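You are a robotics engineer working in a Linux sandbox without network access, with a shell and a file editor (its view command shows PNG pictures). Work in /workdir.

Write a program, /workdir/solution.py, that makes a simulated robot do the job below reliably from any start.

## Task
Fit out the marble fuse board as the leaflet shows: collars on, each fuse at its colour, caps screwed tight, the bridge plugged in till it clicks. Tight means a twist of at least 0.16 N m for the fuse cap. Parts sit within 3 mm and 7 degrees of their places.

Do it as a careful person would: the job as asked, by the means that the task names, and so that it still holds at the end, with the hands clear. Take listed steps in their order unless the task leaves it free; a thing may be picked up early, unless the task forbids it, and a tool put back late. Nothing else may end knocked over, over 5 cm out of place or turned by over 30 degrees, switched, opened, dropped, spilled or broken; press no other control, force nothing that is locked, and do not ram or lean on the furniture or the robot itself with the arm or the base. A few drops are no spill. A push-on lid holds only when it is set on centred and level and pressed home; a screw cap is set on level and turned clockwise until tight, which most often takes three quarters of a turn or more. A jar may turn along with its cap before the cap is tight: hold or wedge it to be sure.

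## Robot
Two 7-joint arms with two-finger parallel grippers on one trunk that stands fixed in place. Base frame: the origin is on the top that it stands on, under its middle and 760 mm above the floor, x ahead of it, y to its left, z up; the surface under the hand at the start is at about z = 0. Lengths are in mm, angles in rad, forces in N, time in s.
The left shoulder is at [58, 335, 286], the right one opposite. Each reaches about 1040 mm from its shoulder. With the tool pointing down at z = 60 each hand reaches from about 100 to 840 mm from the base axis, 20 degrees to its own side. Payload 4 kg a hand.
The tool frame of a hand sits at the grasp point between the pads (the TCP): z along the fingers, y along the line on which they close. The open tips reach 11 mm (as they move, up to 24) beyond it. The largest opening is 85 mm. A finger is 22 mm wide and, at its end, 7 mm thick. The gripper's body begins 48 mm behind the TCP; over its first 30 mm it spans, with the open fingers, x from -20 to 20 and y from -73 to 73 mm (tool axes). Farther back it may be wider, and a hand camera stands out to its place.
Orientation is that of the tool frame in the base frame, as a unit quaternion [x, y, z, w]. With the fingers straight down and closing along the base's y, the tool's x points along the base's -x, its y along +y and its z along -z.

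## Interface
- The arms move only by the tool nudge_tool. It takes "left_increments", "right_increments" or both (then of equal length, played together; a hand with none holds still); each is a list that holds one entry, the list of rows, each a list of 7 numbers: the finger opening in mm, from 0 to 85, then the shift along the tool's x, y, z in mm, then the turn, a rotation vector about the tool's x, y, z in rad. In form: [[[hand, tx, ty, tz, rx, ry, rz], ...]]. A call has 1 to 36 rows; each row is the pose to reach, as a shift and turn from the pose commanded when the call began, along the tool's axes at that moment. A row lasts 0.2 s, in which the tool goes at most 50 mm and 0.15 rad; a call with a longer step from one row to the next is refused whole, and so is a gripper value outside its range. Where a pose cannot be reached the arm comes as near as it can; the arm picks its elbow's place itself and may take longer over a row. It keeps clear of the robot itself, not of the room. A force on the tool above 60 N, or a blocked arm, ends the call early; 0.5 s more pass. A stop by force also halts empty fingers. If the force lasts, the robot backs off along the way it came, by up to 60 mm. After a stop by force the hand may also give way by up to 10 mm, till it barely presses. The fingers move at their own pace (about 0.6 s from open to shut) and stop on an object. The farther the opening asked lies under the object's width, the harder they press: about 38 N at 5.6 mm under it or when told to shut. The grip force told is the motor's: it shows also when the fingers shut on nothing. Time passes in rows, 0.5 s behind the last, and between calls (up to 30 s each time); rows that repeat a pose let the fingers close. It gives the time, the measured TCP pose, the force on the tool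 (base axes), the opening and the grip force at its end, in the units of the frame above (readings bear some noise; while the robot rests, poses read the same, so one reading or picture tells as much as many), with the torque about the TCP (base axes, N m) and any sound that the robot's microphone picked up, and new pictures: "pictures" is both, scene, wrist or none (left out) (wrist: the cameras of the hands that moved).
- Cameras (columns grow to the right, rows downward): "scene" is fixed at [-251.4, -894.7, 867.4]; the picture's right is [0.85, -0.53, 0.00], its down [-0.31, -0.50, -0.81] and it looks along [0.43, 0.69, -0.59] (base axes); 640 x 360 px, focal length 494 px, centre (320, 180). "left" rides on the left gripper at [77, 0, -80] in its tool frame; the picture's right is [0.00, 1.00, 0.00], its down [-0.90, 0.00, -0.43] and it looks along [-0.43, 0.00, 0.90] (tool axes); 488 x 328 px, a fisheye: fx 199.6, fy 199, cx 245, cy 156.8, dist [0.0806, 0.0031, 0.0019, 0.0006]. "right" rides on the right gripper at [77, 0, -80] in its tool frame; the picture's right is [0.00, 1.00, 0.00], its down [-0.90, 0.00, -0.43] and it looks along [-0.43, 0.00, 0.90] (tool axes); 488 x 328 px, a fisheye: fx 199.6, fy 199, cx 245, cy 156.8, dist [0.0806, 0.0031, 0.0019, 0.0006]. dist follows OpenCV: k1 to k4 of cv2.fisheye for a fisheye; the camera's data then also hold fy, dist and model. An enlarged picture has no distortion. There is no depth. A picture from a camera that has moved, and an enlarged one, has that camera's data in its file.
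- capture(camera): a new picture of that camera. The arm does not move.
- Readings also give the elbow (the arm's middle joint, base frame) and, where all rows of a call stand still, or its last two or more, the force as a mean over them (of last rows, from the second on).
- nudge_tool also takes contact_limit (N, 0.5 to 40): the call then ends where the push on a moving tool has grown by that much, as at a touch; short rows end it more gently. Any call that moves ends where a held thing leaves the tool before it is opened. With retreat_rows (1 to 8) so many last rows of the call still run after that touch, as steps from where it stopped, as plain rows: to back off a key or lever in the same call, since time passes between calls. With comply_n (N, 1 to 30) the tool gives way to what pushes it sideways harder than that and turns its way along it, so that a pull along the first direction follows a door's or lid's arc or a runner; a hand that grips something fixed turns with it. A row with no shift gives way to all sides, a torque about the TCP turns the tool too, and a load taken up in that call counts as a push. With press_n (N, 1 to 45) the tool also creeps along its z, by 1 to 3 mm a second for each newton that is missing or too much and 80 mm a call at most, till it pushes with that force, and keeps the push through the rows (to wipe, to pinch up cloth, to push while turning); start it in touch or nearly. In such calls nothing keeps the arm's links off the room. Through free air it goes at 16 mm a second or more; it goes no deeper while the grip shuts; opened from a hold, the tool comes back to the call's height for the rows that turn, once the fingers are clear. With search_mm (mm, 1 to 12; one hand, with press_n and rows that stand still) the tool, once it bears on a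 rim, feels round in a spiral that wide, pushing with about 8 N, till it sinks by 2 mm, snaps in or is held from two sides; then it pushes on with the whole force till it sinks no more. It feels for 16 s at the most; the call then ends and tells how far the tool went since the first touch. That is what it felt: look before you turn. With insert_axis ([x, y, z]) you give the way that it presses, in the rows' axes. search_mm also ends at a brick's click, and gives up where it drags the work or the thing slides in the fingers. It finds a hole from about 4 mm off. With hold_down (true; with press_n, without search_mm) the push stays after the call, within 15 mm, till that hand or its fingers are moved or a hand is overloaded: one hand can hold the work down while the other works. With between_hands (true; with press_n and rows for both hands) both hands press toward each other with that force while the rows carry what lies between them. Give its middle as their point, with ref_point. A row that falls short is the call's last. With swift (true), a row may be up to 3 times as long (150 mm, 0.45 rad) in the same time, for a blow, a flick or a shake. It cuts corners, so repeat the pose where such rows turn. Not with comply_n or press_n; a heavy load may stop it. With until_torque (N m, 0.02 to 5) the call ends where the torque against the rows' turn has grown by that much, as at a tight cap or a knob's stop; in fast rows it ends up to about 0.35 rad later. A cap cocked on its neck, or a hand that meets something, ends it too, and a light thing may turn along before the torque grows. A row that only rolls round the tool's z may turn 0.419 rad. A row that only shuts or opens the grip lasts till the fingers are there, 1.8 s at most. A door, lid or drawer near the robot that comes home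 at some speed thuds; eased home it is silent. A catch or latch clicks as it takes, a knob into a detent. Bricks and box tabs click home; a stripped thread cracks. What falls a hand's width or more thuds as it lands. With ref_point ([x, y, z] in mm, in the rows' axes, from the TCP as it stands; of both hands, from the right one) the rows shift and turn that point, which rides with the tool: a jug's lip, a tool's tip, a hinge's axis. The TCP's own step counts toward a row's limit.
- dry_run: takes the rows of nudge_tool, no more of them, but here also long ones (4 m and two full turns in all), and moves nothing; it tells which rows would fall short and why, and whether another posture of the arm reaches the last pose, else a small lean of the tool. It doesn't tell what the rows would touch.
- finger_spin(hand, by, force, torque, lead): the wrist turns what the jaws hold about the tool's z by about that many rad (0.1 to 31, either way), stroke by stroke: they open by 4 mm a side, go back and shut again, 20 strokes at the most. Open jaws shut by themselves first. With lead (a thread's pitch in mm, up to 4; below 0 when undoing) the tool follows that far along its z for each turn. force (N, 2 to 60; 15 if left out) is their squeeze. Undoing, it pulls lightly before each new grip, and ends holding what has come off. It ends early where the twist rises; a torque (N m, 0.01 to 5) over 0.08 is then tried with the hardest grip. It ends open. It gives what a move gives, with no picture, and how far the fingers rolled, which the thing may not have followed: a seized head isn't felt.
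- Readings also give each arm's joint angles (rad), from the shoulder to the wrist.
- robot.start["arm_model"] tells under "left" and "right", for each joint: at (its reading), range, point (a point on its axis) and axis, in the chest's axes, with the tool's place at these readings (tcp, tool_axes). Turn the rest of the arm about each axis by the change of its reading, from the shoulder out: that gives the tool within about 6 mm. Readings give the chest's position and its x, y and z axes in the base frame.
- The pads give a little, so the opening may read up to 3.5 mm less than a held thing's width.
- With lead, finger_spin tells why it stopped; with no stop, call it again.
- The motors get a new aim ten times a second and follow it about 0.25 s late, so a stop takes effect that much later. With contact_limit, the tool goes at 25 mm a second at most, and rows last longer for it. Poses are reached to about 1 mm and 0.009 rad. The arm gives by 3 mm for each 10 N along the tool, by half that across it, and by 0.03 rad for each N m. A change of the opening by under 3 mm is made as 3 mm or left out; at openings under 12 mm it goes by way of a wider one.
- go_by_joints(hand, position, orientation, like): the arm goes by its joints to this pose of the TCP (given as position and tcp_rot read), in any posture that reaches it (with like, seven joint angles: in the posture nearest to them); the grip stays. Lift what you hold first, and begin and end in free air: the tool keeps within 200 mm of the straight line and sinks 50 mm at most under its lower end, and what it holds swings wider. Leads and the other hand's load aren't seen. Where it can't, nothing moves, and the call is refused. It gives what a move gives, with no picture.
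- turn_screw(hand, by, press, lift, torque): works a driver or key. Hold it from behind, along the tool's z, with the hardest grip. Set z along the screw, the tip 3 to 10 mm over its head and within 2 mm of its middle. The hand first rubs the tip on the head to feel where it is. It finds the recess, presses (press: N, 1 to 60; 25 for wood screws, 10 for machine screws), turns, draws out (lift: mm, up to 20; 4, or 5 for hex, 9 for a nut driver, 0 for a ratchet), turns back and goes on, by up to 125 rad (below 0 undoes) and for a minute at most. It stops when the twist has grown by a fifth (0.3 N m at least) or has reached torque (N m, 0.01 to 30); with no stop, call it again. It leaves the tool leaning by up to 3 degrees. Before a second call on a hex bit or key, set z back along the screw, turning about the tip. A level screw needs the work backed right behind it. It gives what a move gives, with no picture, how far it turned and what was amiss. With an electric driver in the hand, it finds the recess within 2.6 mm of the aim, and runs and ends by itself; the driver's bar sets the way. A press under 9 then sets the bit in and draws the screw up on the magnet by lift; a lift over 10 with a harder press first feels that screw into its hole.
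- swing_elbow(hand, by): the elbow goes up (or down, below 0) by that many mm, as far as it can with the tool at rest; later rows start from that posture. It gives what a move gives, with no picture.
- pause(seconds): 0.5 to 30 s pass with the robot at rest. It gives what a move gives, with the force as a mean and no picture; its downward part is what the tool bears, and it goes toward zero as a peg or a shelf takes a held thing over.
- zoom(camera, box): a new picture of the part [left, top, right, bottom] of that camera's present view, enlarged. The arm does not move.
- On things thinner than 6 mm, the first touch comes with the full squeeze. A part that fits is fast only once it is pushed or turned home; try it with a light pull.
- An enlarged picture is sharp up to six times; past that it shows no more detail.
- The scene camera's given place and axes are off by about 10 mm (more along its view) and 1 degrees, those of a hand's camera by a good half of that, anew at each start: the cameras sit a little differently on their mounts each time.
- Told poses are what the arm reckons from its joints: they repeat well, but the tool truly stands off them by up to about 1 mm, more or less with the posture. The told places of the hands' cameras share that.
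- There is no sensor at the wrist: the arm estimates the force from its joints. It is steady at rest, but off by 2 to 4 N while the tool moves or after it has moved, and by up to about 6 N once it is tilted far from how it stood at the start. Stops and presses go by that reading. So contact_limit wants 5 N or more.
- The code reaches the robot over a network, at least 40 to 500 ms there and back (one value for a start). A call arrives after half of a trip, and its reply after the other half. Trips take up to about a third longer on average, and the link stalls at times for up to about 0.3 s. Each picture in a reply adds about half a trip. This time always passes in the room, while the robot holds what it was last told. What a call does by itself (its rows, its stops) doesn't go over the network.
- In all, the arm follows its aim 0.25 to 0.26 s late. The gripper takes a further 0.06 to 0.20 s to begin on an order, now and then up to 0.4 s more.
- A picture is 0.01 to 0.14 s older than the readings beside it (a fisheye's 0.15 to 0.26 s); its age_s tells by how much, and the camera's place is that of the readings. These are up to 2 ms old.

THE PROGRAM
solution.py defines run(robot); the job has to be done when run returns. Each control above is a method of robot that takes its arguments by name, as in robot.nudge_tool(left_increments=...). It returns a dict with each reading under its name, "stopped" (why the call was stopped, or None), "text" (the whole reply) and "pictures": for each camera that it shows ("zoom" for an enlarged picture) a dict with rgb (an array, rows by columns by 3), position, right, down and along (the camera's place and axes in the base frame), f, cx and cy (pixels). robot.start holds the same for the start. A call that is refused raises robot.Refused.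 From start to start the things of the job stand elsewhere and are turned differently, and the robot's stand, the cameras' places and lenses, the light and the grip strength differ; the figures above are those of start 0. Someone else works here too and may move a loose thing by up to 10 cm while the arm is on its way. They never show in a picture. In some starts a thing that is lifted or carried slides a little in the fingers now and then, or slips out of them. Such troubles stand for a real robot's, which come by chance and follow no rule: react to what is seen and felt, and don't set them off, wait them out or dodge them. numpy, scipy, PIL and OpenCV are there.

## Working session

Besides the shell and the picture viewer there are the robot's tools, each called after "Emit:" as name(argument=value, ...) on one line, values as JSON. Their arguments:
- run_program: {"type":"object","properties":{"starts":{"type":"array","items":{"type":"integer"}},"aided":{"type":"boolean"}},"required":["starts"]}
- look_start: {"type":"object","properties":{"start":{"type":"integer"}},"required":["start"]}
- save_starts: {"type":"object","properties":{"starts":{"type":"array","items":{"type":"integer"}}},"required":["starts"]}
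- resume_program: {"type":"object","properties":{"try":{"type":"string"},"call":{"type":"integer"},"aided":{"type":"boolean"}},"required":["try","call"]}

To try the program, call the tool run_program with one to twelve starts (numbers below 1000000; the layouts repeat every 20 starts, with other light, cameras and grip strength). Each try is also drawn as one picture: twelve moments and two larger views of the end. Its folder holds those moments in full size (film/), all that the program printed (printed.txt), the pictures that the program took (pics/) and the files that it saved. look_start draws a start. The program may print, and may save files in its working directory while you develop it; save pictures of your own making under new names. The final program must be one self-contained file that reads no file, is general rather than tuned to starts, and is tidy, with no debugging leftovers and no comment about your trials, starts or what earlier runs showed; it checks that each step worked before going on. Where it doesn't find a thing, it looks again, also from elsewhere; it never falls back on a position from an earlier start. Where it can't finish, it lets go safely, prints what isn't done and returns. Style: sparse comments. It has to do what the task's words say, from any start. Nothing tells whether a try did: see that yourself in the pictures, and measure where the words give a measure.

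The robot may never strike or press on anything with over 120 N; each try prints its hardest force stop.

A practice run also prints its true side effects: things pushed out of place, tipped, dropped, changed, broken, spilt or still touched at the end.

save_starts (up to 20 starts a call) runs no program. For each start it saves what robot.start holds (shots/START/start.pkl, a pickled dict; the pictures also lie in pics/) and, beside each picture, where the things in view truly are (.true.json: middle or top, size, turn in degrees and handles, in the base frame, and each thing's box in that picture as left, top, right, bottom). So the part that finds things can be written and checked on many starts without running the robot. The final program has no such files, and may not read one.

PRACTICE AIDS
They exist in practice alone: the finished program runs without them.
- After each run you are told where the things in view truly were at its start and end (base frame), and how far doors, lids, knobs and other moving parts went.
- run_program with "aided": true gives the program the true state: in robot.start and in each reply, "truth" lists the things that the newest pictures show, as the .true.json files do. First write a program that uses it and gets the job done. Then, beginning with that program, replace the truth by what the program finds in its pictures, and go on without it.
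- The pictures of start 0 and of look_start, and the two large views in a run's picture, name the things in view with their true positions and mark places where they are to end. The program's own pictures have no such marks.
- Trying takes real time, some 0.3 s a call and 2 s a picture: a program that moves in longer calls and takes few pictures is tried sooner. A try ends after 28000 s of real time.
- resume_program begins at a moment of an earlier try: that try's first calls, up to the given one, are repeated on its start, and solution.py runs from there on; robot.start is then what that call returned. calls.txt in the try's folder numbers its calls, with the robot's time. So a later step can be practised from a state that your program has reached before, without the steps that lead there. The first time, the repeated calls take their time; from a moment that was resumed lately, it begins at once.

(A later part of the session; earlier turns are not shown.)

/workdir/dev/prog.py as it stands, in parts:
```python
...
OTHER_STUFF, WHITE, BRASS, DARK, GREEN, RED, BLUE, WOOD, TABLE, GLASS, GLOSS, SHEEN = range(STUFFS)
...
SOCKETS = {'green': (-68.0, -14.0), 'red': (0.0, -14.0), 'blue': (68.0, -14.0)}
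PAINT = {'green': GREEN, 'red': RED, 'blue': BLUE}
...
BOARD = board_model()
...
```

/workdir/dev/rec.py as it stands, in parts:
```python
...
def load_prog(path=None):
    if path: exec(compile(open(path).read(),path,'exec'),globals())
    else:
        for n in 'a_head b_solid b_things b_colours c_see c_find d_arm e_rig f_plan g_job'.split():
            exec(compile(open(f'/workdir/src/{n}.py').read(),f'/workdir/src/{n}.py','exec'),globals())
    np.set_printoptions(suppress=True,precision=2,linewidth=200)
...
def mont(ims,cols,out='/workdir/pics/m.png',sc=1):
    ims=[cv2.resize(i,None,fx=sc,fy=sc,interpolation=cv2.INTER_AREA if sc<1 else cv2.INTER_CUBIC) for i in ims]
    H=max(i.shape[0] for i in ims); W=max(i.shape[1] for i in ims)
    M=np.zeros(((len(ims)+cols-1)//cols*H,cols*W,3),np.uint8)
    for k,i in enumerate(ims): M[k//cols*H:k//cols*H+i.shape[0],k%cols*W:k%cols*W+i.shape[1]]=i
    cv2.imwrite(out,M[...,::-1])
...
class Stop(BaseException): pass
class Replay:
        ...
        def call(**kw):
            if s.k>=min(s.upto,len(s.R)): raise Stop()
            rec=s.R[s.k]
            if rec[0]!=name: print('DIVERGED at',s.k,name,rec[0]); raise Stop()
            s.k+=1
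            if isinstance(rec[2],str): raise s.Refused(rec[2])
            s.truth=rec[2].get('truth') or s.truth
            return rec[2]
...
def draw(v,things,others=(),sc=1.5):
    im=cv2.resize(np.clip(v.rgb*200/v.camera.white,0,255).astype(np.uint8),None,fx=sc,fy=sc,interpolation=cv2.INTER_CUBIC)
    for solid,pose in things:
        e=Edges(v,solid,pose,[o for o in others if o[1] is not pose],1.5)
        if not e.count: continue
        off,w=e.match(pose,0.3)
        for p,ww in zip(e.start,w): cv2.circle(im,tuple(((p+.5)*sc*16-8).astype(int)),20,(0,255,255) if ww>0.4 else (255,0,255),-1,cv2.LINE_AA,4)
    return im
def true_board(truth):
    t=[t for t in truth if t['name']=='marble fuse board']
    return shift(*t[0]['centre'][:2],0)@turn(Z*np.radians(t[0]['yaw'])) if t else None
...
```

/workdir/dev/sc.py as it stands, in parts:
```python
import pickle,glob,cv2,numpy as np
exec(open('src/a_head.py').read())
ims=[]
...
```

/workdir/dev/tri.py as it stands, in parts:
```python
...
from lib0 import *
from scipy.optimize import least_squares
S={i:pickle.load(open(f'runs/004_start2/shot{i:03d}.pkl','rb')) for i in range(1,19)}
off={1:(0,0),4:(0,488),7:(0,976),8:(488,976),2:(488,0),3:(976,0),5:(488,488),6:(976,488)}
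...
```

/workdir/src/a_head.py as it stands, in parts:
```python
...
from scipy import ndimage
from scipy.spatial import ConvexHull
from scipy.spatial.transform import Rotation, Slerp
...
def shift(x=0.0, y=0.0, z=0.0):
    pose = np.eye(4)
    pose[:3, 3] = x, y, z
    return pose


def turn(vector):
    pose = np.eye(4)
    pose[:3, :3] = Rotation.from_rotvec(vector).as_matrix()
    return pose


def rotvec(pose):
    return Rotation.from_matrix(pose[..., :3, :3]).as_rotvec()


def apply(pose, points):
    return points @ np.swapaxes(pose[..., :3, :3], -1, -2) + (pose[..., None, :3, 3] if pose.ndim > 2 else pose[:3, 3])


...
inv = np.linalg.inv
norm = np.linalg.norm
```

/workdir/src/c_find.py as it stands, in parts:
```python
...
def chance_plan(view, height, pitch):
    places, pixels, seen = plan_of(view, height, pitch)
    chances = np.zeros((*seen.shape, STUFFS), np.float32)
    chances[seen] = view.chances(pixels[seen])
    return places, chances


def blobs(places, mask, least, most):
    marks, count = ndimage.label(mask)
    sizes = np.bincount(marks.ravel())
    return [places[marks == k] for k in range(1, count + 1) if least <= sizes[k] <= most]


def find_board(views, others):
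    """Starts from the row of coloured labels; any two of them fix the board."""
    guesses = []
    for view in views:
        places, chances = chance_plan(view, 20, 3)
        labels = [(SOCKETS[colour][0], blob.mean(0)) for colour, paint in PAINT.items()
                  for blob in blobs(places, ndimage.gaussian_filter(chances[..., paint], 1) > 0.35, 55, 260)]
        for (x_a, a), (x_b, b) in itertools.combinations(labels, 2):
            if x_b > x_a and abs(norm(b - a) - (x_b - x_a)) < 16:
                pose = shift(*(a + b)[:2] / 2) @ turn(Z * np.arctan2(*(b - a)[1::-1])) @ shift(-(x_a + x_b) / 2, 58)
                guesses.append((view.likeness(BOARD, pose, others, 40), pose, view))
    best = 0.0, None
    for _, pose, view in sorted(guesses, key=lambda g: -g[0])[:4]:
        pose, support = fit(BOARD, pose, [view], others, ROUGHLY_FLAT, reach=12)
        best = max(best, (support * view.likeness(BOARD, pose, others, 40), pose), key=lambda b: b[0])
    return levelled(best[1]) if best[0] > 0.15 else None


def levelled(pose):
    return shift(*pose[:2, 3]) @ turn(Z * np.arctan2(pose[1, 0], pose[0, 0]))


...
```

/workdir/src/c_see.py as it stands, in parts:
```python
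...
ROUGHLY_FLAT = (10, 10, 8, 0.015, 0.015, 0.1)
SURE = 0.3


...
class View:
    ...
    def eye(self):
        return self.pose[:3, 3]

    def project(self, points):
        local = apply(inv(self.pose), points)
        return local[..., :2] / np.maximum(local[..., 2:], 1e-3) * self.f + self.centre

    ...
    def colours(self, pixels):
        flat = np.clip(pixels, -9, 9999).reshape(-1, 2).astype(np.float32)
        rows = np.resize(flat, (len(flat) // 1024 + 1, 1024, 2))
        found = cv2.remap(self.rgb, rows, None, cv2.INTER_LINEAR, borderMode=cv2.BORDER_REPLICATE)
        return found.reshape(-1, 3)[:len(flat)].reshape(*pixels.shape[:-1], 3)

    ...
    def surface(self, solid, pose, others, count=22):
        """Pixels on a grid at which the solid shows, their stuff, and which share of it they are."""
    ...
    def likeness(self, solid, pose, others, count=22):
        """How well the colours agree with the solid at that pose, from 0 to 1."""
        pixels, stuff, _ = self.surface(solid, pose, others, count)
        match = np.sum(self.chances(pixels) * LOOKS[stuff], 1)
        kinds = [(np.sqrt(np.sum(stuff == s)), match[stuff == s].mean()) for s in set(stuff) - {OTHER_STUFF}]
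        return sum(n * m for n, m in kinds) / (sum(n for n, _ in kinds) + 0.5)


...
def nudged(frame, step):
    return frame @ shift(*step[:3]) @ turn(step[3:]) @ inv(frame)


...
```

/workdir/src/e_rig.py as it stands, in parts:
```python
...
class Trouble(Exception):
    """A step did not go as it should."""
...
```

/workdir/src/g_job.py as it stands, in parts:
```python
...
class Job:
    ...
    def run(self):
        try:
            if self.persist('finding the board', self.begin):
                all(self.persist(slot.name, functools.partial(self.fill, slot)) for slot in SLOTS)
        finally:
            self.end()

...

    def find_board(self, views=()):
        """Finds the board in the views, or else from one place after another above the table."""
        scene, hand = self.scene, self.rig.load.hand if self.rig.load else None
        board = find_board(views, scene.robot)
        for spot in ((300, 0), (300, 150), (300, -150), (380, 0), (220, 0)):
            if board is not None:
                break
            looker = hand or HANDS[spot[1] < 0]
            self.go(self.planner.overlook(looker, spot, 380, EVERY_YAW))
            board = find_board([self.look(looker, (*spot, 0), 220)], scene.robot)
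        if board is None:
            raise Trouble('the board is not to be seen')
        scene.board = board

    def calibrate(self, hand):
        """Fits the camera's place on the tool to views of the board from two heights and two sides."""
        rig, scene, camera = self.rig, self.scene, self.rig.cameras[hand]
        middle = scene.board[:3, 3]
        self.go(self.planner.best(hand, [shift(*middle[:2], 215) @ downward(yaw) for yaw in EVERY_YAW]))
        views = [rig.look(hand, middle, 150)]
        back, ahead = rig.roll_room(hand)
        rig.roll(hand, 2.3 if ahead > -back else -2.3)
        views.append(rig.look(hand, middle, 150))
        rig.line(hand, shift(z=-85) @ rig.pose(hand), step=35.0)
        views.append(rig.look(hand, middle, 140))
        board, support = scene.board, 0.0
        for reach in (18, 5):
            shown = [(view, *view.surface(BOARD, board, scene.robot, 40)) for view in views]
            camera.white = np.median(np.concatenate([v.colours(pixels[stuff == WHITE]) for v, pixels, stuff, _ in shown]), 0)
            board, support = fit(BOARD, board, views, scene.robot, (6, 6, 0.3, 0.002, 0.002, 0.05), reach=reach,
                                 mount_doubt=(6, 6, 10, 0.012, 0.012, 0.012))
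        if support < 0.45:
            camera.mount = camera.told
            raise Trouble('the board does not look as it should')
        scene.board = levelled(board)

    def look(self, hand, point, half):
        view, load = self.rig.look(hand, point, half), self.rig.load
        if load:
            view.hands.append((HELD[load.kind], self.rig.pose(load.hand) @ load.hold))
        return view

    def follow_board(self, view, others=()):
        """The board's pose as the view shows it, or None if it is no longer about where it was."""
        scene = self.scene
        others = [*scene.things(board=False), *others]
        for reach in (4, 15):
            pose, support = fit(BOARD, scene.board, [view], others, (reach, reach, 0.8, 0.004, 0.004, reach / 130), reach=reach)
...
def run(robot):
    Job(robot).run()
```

```bash
cd /workdir && cp -r src /tmp/src_b010 && python3 - <<'E'
import re
p='src/c_find.py'; s=open(p).read()
old=s[s.index('def find_board('):s.index('def levelled(')]
new='''def find_board(views, others, expected=()):
    """The board's pose as it looks in the best of the views, or None. Any two of its coloured labels fix it."""
    guesses = [(1.0, pose, view) for pose in expected for view in views]
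    for view in views:
        places, chances = chance_plan(view, 20, 3)
        labels = [(SOCKETS[colour][0], blob.mean(0)) for colour, paint in PAINT.items()
                  for blob in blobs(places, ndimage.gaussian_filter(chances[..., paint], 1) > 0.35, 55, 260)]
        for (x_a, a), (x_b, b) in itertools.combinations(labels, 2):
            if x_b > x_a and abs(norm(b - a) - (x_b - x_a)) < 0.12 * (x_b - x_a) + 8:
                pose = shift(*(a + b)[:2] / 2) @ turn(Z * np.arctan2(*(b - a)[1::-1])) @ shift(-(x_a + x_b) / 2, 58)
                guesses.append((view.likeness(BOARD, pose, others, 40), pose, view))
    best = 0.15, None
    for _, pose, view in sorted(guesses, key=lambda g: -g[0])[:4]:
        for reach in (14, 6):
            pose, support = fit(BOARD, pose, [view], others, ROUGHLY_FLAT, reach=reach)
        best = max(best, (support * view.likeness(BOARD, pose, others, 40), pose), key=lambda b: b[0])
    return best[1]


def reconcile(views, boards):
    """Moves the camera on its mount until the boards that its views show are one; that board."""
    camera, corners = views[0].camera, BOARD.edges[::60, :3]
    mount, shown = camera.mount, [view.project(apply(board, corners)) for view, board in zip(views, boards)]

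    def board_at(state):
        return levelled(boards[0]) @ shift(*state[6:8]) @ turn(Z * state[8])

    def misfit(state):
        camera.mount = mount @ nudged(np.eye(4), state[:6])
        gaps = [view.project(apply(board_at(state), corners)) - pixels for view, pixels in zip(views, shown)]
        return np.r_[np.ravel(gaps) / 4, state[:6] / MOUNT_DOUBT]

    state = least_squares(misfit, np.zeros(9), x_scale='jac').x
    misfit(state)
    return board_at(state)


'''
s=s.replace(old,new); open(p,'w').write(s)
p='src/a_head.py'; s=open(p).read()
s=s.replace('from scipy.spatial import ConvexHull','from scipy.optimize import least_squares\nfrom scipy.spatial import ConvexHull'); open(p,'w').write(s)
p='src/c_see.py'; s=open(p).read()
s=s.replace("SURE = 0.3\n","MOUNT_DOUBT = (6, 6, 10, 0.012, 0.012, 0.012)\nSURE = 0.3\n"); open(p,'w').write(s)
p='src/g_job.py'; s=open(p).read()
s=s.replace("""        scene.board = board

    def calibrate""","""        scene.board = levelled(board)

    def calibrate""")
old=s[s.index("        board, support = scene.board, 0.0\n"):s.index("    def look(self, hand, point, half):\n        view, load")]
new='''        camera.mount = camera.told
        boards = [find_board([view], scene.robot, [scene.board]) for view in views]
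        if any(board is None for board in boards):
            raise Trouble('the board is not to be seen')
        shown = [(view, *view.surface(BOARD, board, scene.robot, 40)) for view, board in zip(views, boards)]
        camera.white = np.median(np.concatenate([v.colours(pixels[stuff == WHITE]) for v, pixels, stuff, _ in shown]), 0)
        board = reconcile(views, boards)
        for reach in (8, 4):
            board, _ = fit(BOARD, board, views, scene.robot, (6, 6, 0.3, 0.002, 0.002, 0.05), reach=reach, mount_doubt=MOUNT_DOUBT)
        if min(fit(BOARD, board, [view], scene.robot, np.full(6, 1e-4), reach=1.5)[1] for view in views) < 0.5:
            camera.mount = camera.told
            raise Trouble('the views of the board do not agree')
        scene.board = levelled(board)

'''
s=s.replace(old,new); open(p,'w').write(s)
E
cat > dev/t_cal.py <<'E'
exec(open('/workdir/dev/rec.py').read().split("if __name__")[0]); load_prog()
_fit=fit
def fit(solid,pose,views,others,doubt,axes=None,reach=5.,mount_doubt=None):
    p,s=_fit(solid,pose,views,others,doubt,axes,reach,mount_doubt)
    if mount_doubt is not None and reach==4:
        cam=views[0].camera; d=inv(cam.told)@cam.mount; B=true_board(RB.truth)
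        print('  sup %.2f'%s,'mount',d[:3,3],rotvec(d)*57.3,'board err',(p-B)[:3,3],'%.1f'%(57.3*rotvec(p@inv(B))[2]),'white',cam.white, [round(float(_fit(solid,p,[v],others,(.01,.01,.01,1e-5,1e-5,1e-5),reach=1.5)[1]),2) for v in views])
    return p,s
_rec=reconcile
def reconcile(views,boards):
    b=_rec(views,boards); B=true_board(RB.truth); cam=views[0].camera; d=inv(cam.told)@cam.mount
    print('   per view',[(x-B)[:3,3].round(0) for x in boards],'->',(b-B)[:3,3],d[:3,3],rotvec(d)*57.3); return b
for n in sys.argv[1:]:
    print(n); RB=Replay(n,200); j=Job(RB); j.end=lambda:None; j.rig.mind_elbow=lambda h:None if RB.R[RB.k][0]!='swing_elbow' else j.rig.call('swing_elbow')
    j.take_stock=lambda *a:(_ for _ in ()).throw(Stop())
    t=time.time()
    try: j.run()
    except Stop: pass
    print('   time %.1f'%(time.time()-t))
E
python3 dev/t_cal.py 100 101 102 103 104 107 109 112 113 115 118 119
```

```text
100
   per view [array([4., 2., 1.]), array([-4.,  4.,  1.]), array([-4.,  3.,  1.])] -> [-0.34  0.71  0.  ] [-3.69 -3.51 -0.41] [0.03 0.09 0.11]
  sup 0.68 mount [-4.29 -3.74 -0.44] [-0.02  0.22  0.1 ] board err [-0.34  0.75  0.  ] -0.5 white [175.   157.77 140.22] [0.7, 0.67, 0.66]
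   per view [array([-0.,  3.,  3.]), array([ 3., -3.,  3.]), array([ 2., -3.,  3.])] -> [-0.01 -0.23  0.  ] [-1.7  -4.15  1.4 ] [-0.1  -0.18 -0.05]
  sup 0.69 mount [-1.54 -4.31  1.52] [-0.14 -0.22  0.01] board err [-0.01 -0.19 -0.  ] -0.1 white [139.19 125.86 108.04] [0.69, 0.7, 0.68]
   time 6.0
101
   per view [array([-0., -4.,  2.]), array([3., 2., 2.]), array([3., 2., 2.])] -> [-0.06  0.03  0.  ] [ 3.46 -1.33  1.57] [ 0.02  0.05 -0.03]
  sup 0.66 mount [ 3.85 -1.26  1.65] [ 0.03 -0.05  0.08] board err [-0.01 -0.01  0.  ] -0.3 white [164.26 147.81 132.38] [0.67, 0.66, 0.64]
   per view [array([-5.,  5.,  1.]), array([8., 1., 1.]), array([6., 1., 1.])] -> [0.2  0.09 0.  ] [-2.35  1.05  1.85] [-0.11 -0.9  -0.36]
  sup 0.67 mount [-1.42  0.92  1.89] [-0.14 -1.11 -0.29] board err [0.25 0.06 0.  ] -0.7 white [138.   125.37 107.93] [0.67, 0.67, 0.66]
   time 5.7
102
   per view [array([12., -1.,  2.]), array([-9., -7.,  1.]), array([-8., -8.,  1.])] -> [-0.    0.31  0.  ] [-1.23  9.31  6.09] [ 0.03 -0.57 -0.25]
  sup 0.67 mount [-0.53  9.69  6.23] [ 0.1  -0.71 -0.31] board err [0.08 0.4  0.  ] -1.1 white [146.93 139.44 128.76] [0.66, 0.67, 0.66]
DIVERGED at 14 go_by_joints zoom
   time 3.2
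103
   per view [array([ 0., -0.,  4.]), array([-1.,  1.,  4.]), array([-1.,  2.,  4.])] -> [-0.33  0.34  0.  ] [ 1.17 -4.24  3.08] [-0.37 -0.1  -0.08]
  sup 0.68 mount [ 1.25 -4.7   3.01] [-0.47 -0.12 -0.11] board err [-0.3   0.34  0.  ] 0.3 white [183.87 170.96 153.08] [0.68, 0.66, 0.68]
   per view [array([-3.,  6.,  4.]), array([ 6., -2.,  4.]), array([ 6., -2.,  4.])] -> [-0.34 -0.04  0.  ] [-5.76  0.66  4.63] [ 0.03 -0.13  0.04]
  sup 0.68 mount [-6.04  0.7   4.7 ] [ 0.04 -0.07 -0.01] board err [-0.39 -0.02  0.  ] -0.4 white [158.92 148.21 131.15] [0.69, 0.68, 0.67]
   time 6.7
104
   per view [array([ 12.,   6., -12.]), array([-12.,   6., -12.]), array([-11.,   4., -12.])] -> [0.22 0.19 0.  ] [ -6.79  -2.34 -14.98] [0.64 0.21 0.23]
  sup 0.63 mount [ -7.48  -1.96 -14.97] [0.72 0.34 0.22] board err [ 0.27  0.22 -0.  ] 0.5 white [153.79 145.38 132.81] [0.64, 0.62, 0.62]
   per view [array([5., 1., 1.]), array([-3., -4.,  1.]), array([-2., -4.,  1.])] -> [0.04 0.17 0.  ] [-1.19 -6.22 -1.34] [-0.35  0.57  0.3 ]
  sup 0.66 mount [-1.75 -6.6  -1.31] [-0.43  0.68  0.35] board err [0.04 0.27 0.  ] 0.8 white [175.75 164.08 147.5 ] [0.66, 0.66, 0.66]
   time 6.1
107
   per view [array([ -0.,  -2., -19.]), array([  2.,  -0., -19.]), array([  3.,  -0., -19.])] -> [ 0.7 -0.4  0. ] [  3.66   7.87 -17.25] [ 0.   -0.32 -0.22]
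  sup 0.66 mount [  4.38   8.34 -17.33] [ 0.1  -0.46 -0.24] board err [ 0.65 -0.39 -0.  ] 1.1 white [184.09 165.27 147.59] [0.68, 0.64, 0.65]
   per view [array([ 4., -3., -6.]), array([-4., -0., -6.]), array([-4.,  0., -6.])] -> [0.6  0.03 0.  ] [ 3.14  2.65 -6.43] [0.36 0.19 0.02]
  sup 0.70 mount [ 2.96  3.16 -6.28] [ 0.47  0.24 -0.07] board err [ 0.6   0.03 -0.  ] 0.5 white [158.18 139.74 123.14] [0.7, 0.7, 0.69]
   time 6.5
109
   per view [array([ 9.,  0., 16.]), array([-4.,  5., 16.]), array([-3.,  4., 15.])] -> [ 1.43 -0.17  0.  ] [-3.34 -6.93 12.14] [ 1.08 -0.2  -0.03]
  sup 0.66 mount [-3.36 -6.47 12.29] [ 1.19 -0.19 -0.04] board err [ 1.38 -0.16 -0.  ] 0.0 white [185.35 171.89 154.91] [0.69, 0.64, 0.65]
DIVERGED at 12 go_by_joints nudge_tool
   time 3.6
112
   per view [array([ 3., 12., 18.]), array([-11.,  -5.,  18.]), array([-10.,  -4.,  18.])] -> [-0.29  0.55  0.  ] [-7.88 -8.93 14.97] [ 0.3  -0.67 -0.16]
  sup 0.65 mount [-7.42 -9.23 14.99] [ 0.24 -0.78 -0.09] board err [-0.3   0.58  0.01] 0.5 white [184.17 159.93 139.14] [0.64, 0.65, 0.65]
   per view [array([-1.,  7.,  3.]), array([ 4., -5.,  3.]), array([ 4., -4.,  3.])] -> [-1.02 -0.3   0.  ] [-3.92 -1.69  1.68] [ 0.56 -0.43 -0.13]
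  sup 0.62 mount [-3.83 -1.23  1.78] [ 0.66 -0.45 -0.15] board err [-1.04 -0.32 -0.  ] 0.9 white [153.17 136.04 118.7 ] [0.63, 0.62, 0.61]
   time 5.4
113
   per view [array([-7.,  6., -5.]), array([-1., -6., -6.]), array([-2., -5., -6.])] -> [-1.33  1.26  0.  ] [-4.81  1.26 -5.19] [-0.29 -0.43 -0.11]
  sup 0.64 mount [-4.71  1.02 -5.25] [-0.34 -0.44 -0.17] board err [-1.37  1.33  0.  ] -0.1 white [184.13 168.13 152.2 ] [0.63, 0.65, 0.65]
   per view [array([-4., -5.,  4.]), array([-2.,  6.,  4.]), array([-2.,  6.,  4.])] -> [-0.56 -0.01  0.  ] [2.   3.35 6.12] [-0.05 -0.18 -0.13]
  sup 0.64 mount [2.21 3.44 6.16] [-0.03 -0.23 -0.16] board err [-0.54 -0.03 -0.  ] 0.0 white [177.84 164.37 143.09] [0.62, 0.65, 0.64]
   time 6.4
115
   per view [array([ 2., -2., -1.]), array([ 1.,  3., -1.]), array([ 1.,  1., -1.])] -> [ 0.28 -0.13  0.  ] [ 0.85  3.06 -0.66] [0.94 0.15 0.07]
  sup 0.62 mount [ 0.81  3.94 -0.59] [1.12 0.16 0.11] board err [ 0.25 -0.05 -0.  ] -0.1 white [186.77 177.53 162.25] [0.64, 0.61, 0.62]
   per view [array([-1., -6., -2.]), array([-3.,  4., -3.]), array([-4.,  5., -2.])] -> [ 0.14 -0.38  0.  ] [ 6.16  0.66 -2.38] [-0.02  0.   -0.12]
  sup 0.66 mount [ 6.48  0.77 -2.38] [-0.   -0.07 -0.16] board err [ 0.1  -0.42  0.  ] 1.2 white [181.24 166.25 149.74] [0.65, 0.66, 0.67]
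   time 6.7
118
   per view [array([  6.,  -2., -14.]), array([ -5.,   5., -14.]), array([ -5.,   5., -14.])] -> [-0.99 -0.76  0.  ] [ -1.34  -0.82 -15.44] [-0.15  0.08  0.07]
  sup 0.63 mount [ -1.59  -1.29 -15.57] [-0.24  0.11  0.15] board err [-0.91 -0.75  0.  ] 0.5 white [180.37 168.09 151.88] [0.63, 0.63, 0.62]
   per view [array([-0.,  2.,  5.]), array([ 1., -1.,  5.]), array([ 2., -2.,  5.])] -> [-0.4  -0.23  0.  ] [-2.91 -3.27  3.83] [0.   0.3  0.19]
  sup 0.66 mount [-3.48 -3.5   3.83] [-0.03  0.43  0.17] board err [-0.38 -0.15  0.  ] 0.3 white [151.03 132.78 113.27] [0.66, 0.66, 0.66]
   time 6.5
119
finding the board: the board is not to be seen
DIVERGED at 13 go_by_joints nudge_tool
   time 2.6
```

```bash
cd /workdir && cat > /tmp/d3.py <<'E'
exec(open('/workdir/dev/rec.py').read().split("if __name__")[0]); load_prog()
_fb=find_board; ims=[]
_fit=fit
def fit(solid,pose,views,others,doubt,axes=None,reach=5.,mount_doubt=None):
    p,s=_fit(solid,pose,views,others,doubt,axes,reach,mount_doubt)
    B=true_board(RB.truth); print('   fit',reach,(pose-B)[:3,3],'->',(p-B)[:3,3],'%.1f'%(57.3*rotvec(p@inv(B))[2]),'%.2f %.2f'%(s,views[0].likeness(BOARD,p,others,40)))
    return p,s
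def find_board(views,others,expected=()):
    print('find'); b=_fb(views,others,expected)
    ims.extend(draw(v,[(BOARD,b if b is not None else expected[0])],sc=1) for v in views); return b
RB=Replay('119',200); j=Job(RB); j.end=lambda:None
try: j.run()
except Stop: pass
mont(ims,3,sc=.9)
E
python3 /tmp/d3.py
```

```text
find
   fit 14 [ 8.46 -4.48  0.  ] -> [10.   -0.59  4.85] 0.4 0.63 0.78
   fit 6 [10.   -0.59  4.85] -> [10.02 -0.58  4.88] 0.4 0.63 0.78
   fit 14 [ 5.5  -5.64  0.  ] -> [ 4.33 -2.76 -4.28] 0.3 0.57 0.75
   fit 6 [ 4.33 -2.76 -4.28] -> [ 4.31 -2.7  -4.34] 0.3 0.57 0.75
   fit 14 [  8.3  -10.41   0.  ] -> [10.   -0.62  4.81] 0.4 0.63 0.78
   fit 6 [10.   -0.62  4.81] -> [10.02 -0.59  4.87] 0.4 0.63 0.78
   fit 14 [  8.7  -11.11   0.  ] -> [10.   -0.61  4.82] 0.4 0.63 0.78
   fit 6 [10.   -0.61  4.82] -> [10.02 -0.58  4.88] 0.4 0.63 0.78
find
   fit 14 [10.02 -0.59  0.  ] -> [ 6.28 -0.23  5.92] 0.3 0.68 0.75
   fit 6 [ 6.28 -0.23  5.92] -> [ 6.29 -0.23  5.94] 0.3 0.68 0.75
   fit 14 [6.26 0.49 0.  ] -> [ 6.28 -0.23  5.92] 0.3 0.68 0.76
   fit 6 [ 6.28 -0.23  5.92] -> [ 6.29 -0.23  5.94] 0.3 0.68 0.75
   fit 14 [5.37 1.09 0.  ] -> [ 6.28 -0.23  5.92] 0.3 0.68 0.75
   fit 6 [ 6.28 -0.23  5.92] -> [ 6.29 -0.23  5.93] 0.3 0.68 0.75
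   fit 14 [5.35 0.22 0.  ] -> [ 6.28 -0.23  5.92] 0.3 0.68 0.75
   fit 6 [ 6.28 -0.23  5.92] -> [ 6.29 -0.23  5.93] 0.3 0.68 0.75
find
   fit 14 [10.02 -0.59  0.  ] -> [7.53 2.66 5.72] 0.4 0.24 0.52
   fit 6 [7.53 2.66 5.72] -> [7.12 2.69 5.74] 0.3 0.25 0.52
   fit 14 [-9.84  3.92  0.  ] -> [-5.98  2.82  5.64] 0.3 0.66 0.76
   fit 6 [-5.98  2.82  5.64] -> [-5.99  2.82  5.64] 0.3 0.66 0.77
   fit 14 [-9.25 -2.82  0.  ] -> [-5.98  2.82  5.64] 0.3 0.66 0.76
   fit 6 [-5.98  2.82  5.64] -> [-5.99  2.82  5.63] 0.3 0.66 0.77
   fit 14 [-10.03  -3.39   0.  ] -> [-5.98  2.82  5.64] 0.3 0.66 0.76
   fit 6 [-5.98  2.82  5.64] -> [-5.99  2.82  5.63] 0.3 0.66 0.77
find
   fit 14 [10.02 -0.59  0.  ] -> [6.79 2.9  6.  ] 0.7 0.26 0.48
   fit 6 [6.79 2.9  6.  ] -> [7.09 2.93 6.07] 0.7 0.25 0.47
   fit 14 [-12.65 -12.7    0.  ] -> [-15.14  -3.04  -8.61] -4.8 0.20 0.63
   fit 6 [-15.14  -3.04  -8.61] -> [-14.8   -1.95  -9.43] -3.5 0.21 0.61
finding the board: the board is not to be seen
DIVERGED at 13 go_by_joints nudge_tool
```

View /workdir/pics/m.png

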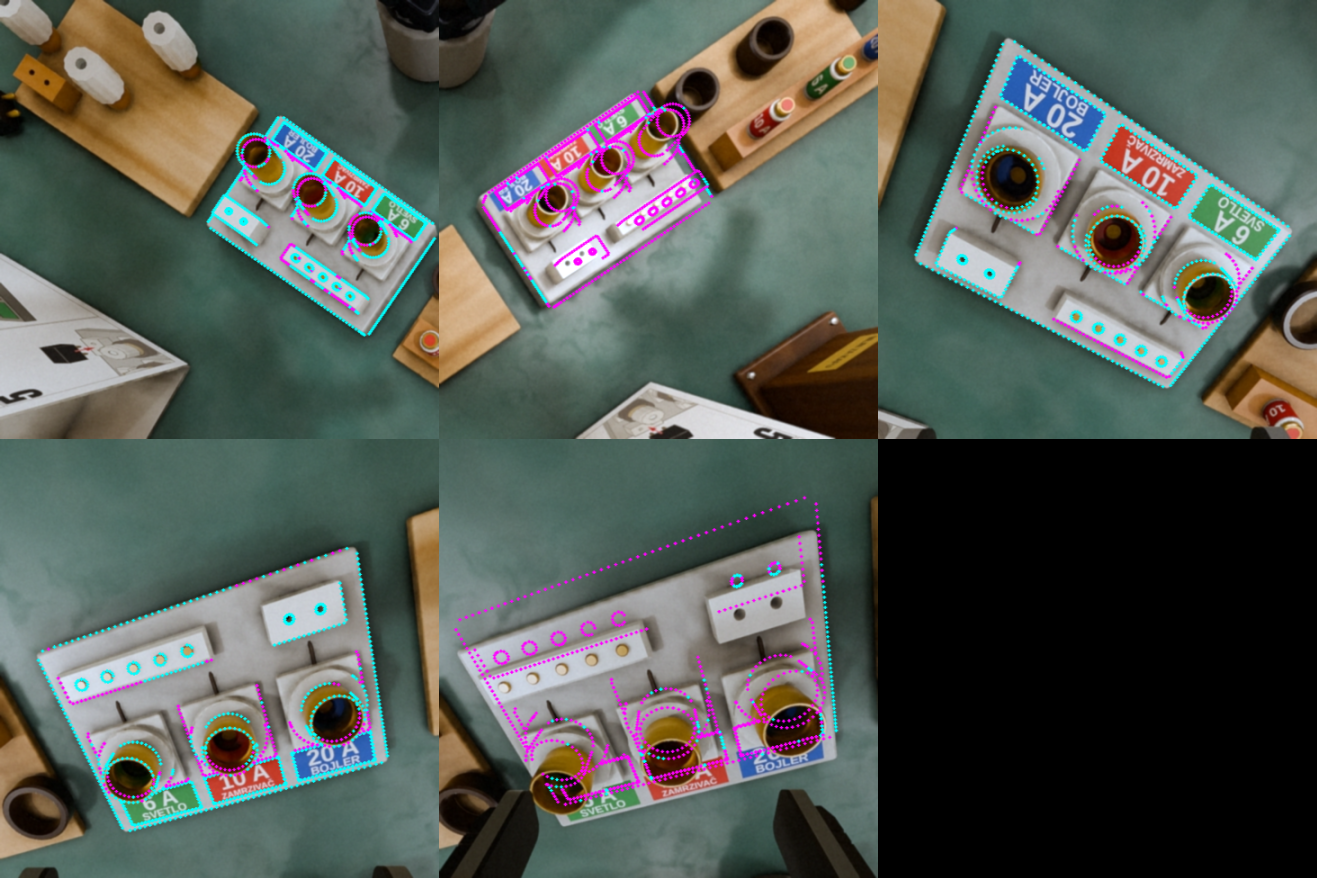

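```bash
cd /workdir && python3 - <<'E'
p='src/c_find.py'; s=open(p).read()
s=s.replace('''def find_board(views, others, expected=()):''','''def find_board(views, others, expected=None):''')
s=s.replace('''    guesses = [(1.0, pose, view) for pose in expected for view in views]
    for view in views:
        places, chances = chance_plan(view, 20, 3)
''','''    guesses = []
    for view in views:
        poses = [] if expected is None else [shift(*by) @ expected for by in itertools.product((0, -9, 9, -18, 18), repeat=2)]
        places, chances = chance_plan(view, 20, 3)
''')
s=s.replace('''                pose = shift(*(a + b)[:2] / 2) @ turn(Z * np.arctan2(*(b - a)[1::-1])) @ shift(-(x_a + x_b) / 2, 58)
                guesses.append((view.likeness(BOARD, pose, others, 40), pose, view))
''','''                poses.append(shift(*(a + b)[:2] / 2) @ turn(Z * np.arctan2(*(b - a)[1::-1])) @ shift(-(x_a + x_b) / 2, 58))
        guesses += [(view.likeness(BOARD, pose, others, 40), pose, view) for pose in poses]
''')
open(p,'w').write(s)
p='src/g_job.py'; s=open(p).read()
s=s.replace('''        camera.mount = camera.told
        boards = [find_board([view], scene.robot, [scene.board]) for view in views]
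        if any(board is None for board in boards):
            raise Trouble('the board is not to be seen')
''','''        camera.mount, boards = camera.told, []
        for view in views:
            boards.append(find_board([view], scene.robot, boards[-1] if boards else scene.board))
            if boards[-1] is None:
                raise Trouble('the board is not to be seen')
''')
open(p,'w').write(s)
E
python3 dev/t_cal.py 100 101 102 103 104 107 109 112 113 115 118 119 | cut -c1-175 | grep -v "per view"
```

```text
100
  sup 0.68 mount [-4.29 -3.74 -0.44] [-0.02  0.22  0.1 ] board err [-0.34  0.75  0.  ] -0.5 white [175.   157.77 140.22] [0.7, 0.67, 0.66]
  sup 0.69 mount [-1.54 -4.31  1.53] [-0.14 -0.22  0.01] board err [-0.01 -0.19 -0.  ] -0.1 white [139.19 125.86 108.04] [0.69, 0.7, 0.68]
   time 8.0
101
  sup 0.66 mount [ 3.85 -1.26  1.65] [ 0.03 -0.05  0.08] board err [-0.01 -0.01  0.  ] -0.3 white [164.25 147.81 132.38] [0.67, 0.66, 0.64]
  sup 0.67 mount [-1.42  0.92  1.89] [-0.14 -1.11 -0.29] board err [0.25 0.06 0.  ] -0.7 white [138.   125.37 107.93] [0.67, 0.67, 0.66]
   time 8.0
102
  sup 0.67 mount [-0.54  9.69  6.23] [ 0.1  -0.71 -0.31] board err [0.08 0.4  0.  ] -1.1 white [146.91 139.44 128.76] [0.66, 0.67, 0.66]
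DIVERGED at 14 go_by_joints zoom
   time 4.1
103
  sup 0.68 mount [ 1.25 -4.7   3.01] [-0.47 -0.12 -0.11] board err [-0.3   0.34  0.  ] 0.3 white [183.87 170.96 153.08] [0.68, 0.66, 0.68]
  sup 0.68 mount [-6.04  0.69  4.7 ] [ 0.04 -0.07 -0.01] board err [-0.39 -0.02  0.  ] -0.4 white [158.91 148.21 131.15] [0.69, 0.68, 0.67]
   time 7.9
104
  sup 0.63 mount [ -7.48  -1.97 -14.97] [0.72 0.34 0.22] board err [ 0.27  0.22 -0.  ] 0.5 white [153.79 145.38 132.81] [0.64, 0.62, 0.63]
  sup 0.66 mount [-1.75 -6.6  -1.31] [-0.43  0.68  0.35] board err [0.04 0.27 0.  ] 0.8 white [175.75 164.08 147.5 ] [0.66, 0.66, 0.66]
   time 8.0
107
  sup 0.66 mount [  4.38   8.33 -17.33] [ 0.1  -0.46 -0.24] board err [ 0.65 -0.39 -0.  ] 1.1 white [184.09 165.27 147.58] [0.68, 0.64, 0.65]
  sup 0.70 mount [ 2.96  3.16 -6.28] [ 0.47  0.24 -0.07] board err [ 0.6   0.03 -0.  ] 0.5 white [158.26 139.74 123.14] [0.7, 0.7, 0.69]
   time 8.2
109
  sup 0.66 mount [-3.37 -6.47 12.29] [ 1.19 -0.19 -0.04] board err [ 1.38 -0.16 -0.  ] 0.0 white [185.35 171.94 154.87] [0.69, 0.64, 0.65]
DIVERGED at 12 go_by_joints nudge_tool
   time 4.5
112
  sup 0.65 mount [-7.42 -9.23 14.99] [ 0.24 -0.78 -0.09] board err [-0.3   0.59  0.01] 0.5 white [184.17 159.92 139.14] [0.64, 0.65, 0.65]
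  sup 0.62 mount [-3.82 -1.22  1.78] [ 0.66 -0.45 -0.15] board err [-1.04 -0.32 -0.  ] 0.9 white [153.17 136.04 118.7 ] [0.63, 0.62, 0.61]
   time 7.7
113
  sup 0.64 mount [-4.71  1.02 -5.25] [-0.34 -0.44 -0.17] board err [-1.37  1.33  0.  ] -0.1 white [184.16 168.13 152.19] [0.63, 0.65, 0.65]
  sup 0.64 mount [2.2  3.44 6.16] [-0.03 -0.23 -0.16] board err [-0.54 -0.03 -0.  ] 0.0 white [177.84 164.38 143.09] [0.62, 0.65, 0.64]
   time 8.3
115
  sup 0.62 mount [ 0.81  3.94 -0.59] [1.12 0.16 0.11] board err [ 0.25 -0.05 -0.  ] -0.1 white [186.77 177.53 162.25] [0.64, 0.61, 0.62]
  sup 0.66 mount [ 6.48  0.77 -2.38] [-0.   -0.07 -0.16] board err [ 0.1  -0.42  0.  ] 1.2 white [181.24 166.25 149.74] [0.65, 0.66, 0.67]
   time 8.4
118
  sup 0.63 mount [ -1.59  -1.29 -15.57] [-0.24  0.11  0.15] board err [-0.91 -0.75  0.  ] 0.5 white [180.34 168.09 151.89] [0.63, 0.63, 0.62]
  sup 0.66 mount [-3.48 -3.5   3.83] [-0.03  0.43  0.17] board err [-0.38 -0.15  0.  ] 0.3 white [151.03 132.78 113.3 ] [0.66, 0.66, 0.66]
   time 8.3
119
  sup 0.66 mount [ 2.15 -7.3   2.76] [0.19 0.02 0.09] board err [-0.48 -1.24  0.  ] 0.3 white [148.33 137.05 124.7 ] [0.67, 0.66, 0.64]
  sup 0.66 mount [ 2.5  -3.87 -4.36] [ 0.13 -0.26 -0.09] board err [-0.6  -0.46  0.  ] 0.3 white [162.3  145.13 127.42] [0.66, 0.66, 0.67]
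   time 8.0
```

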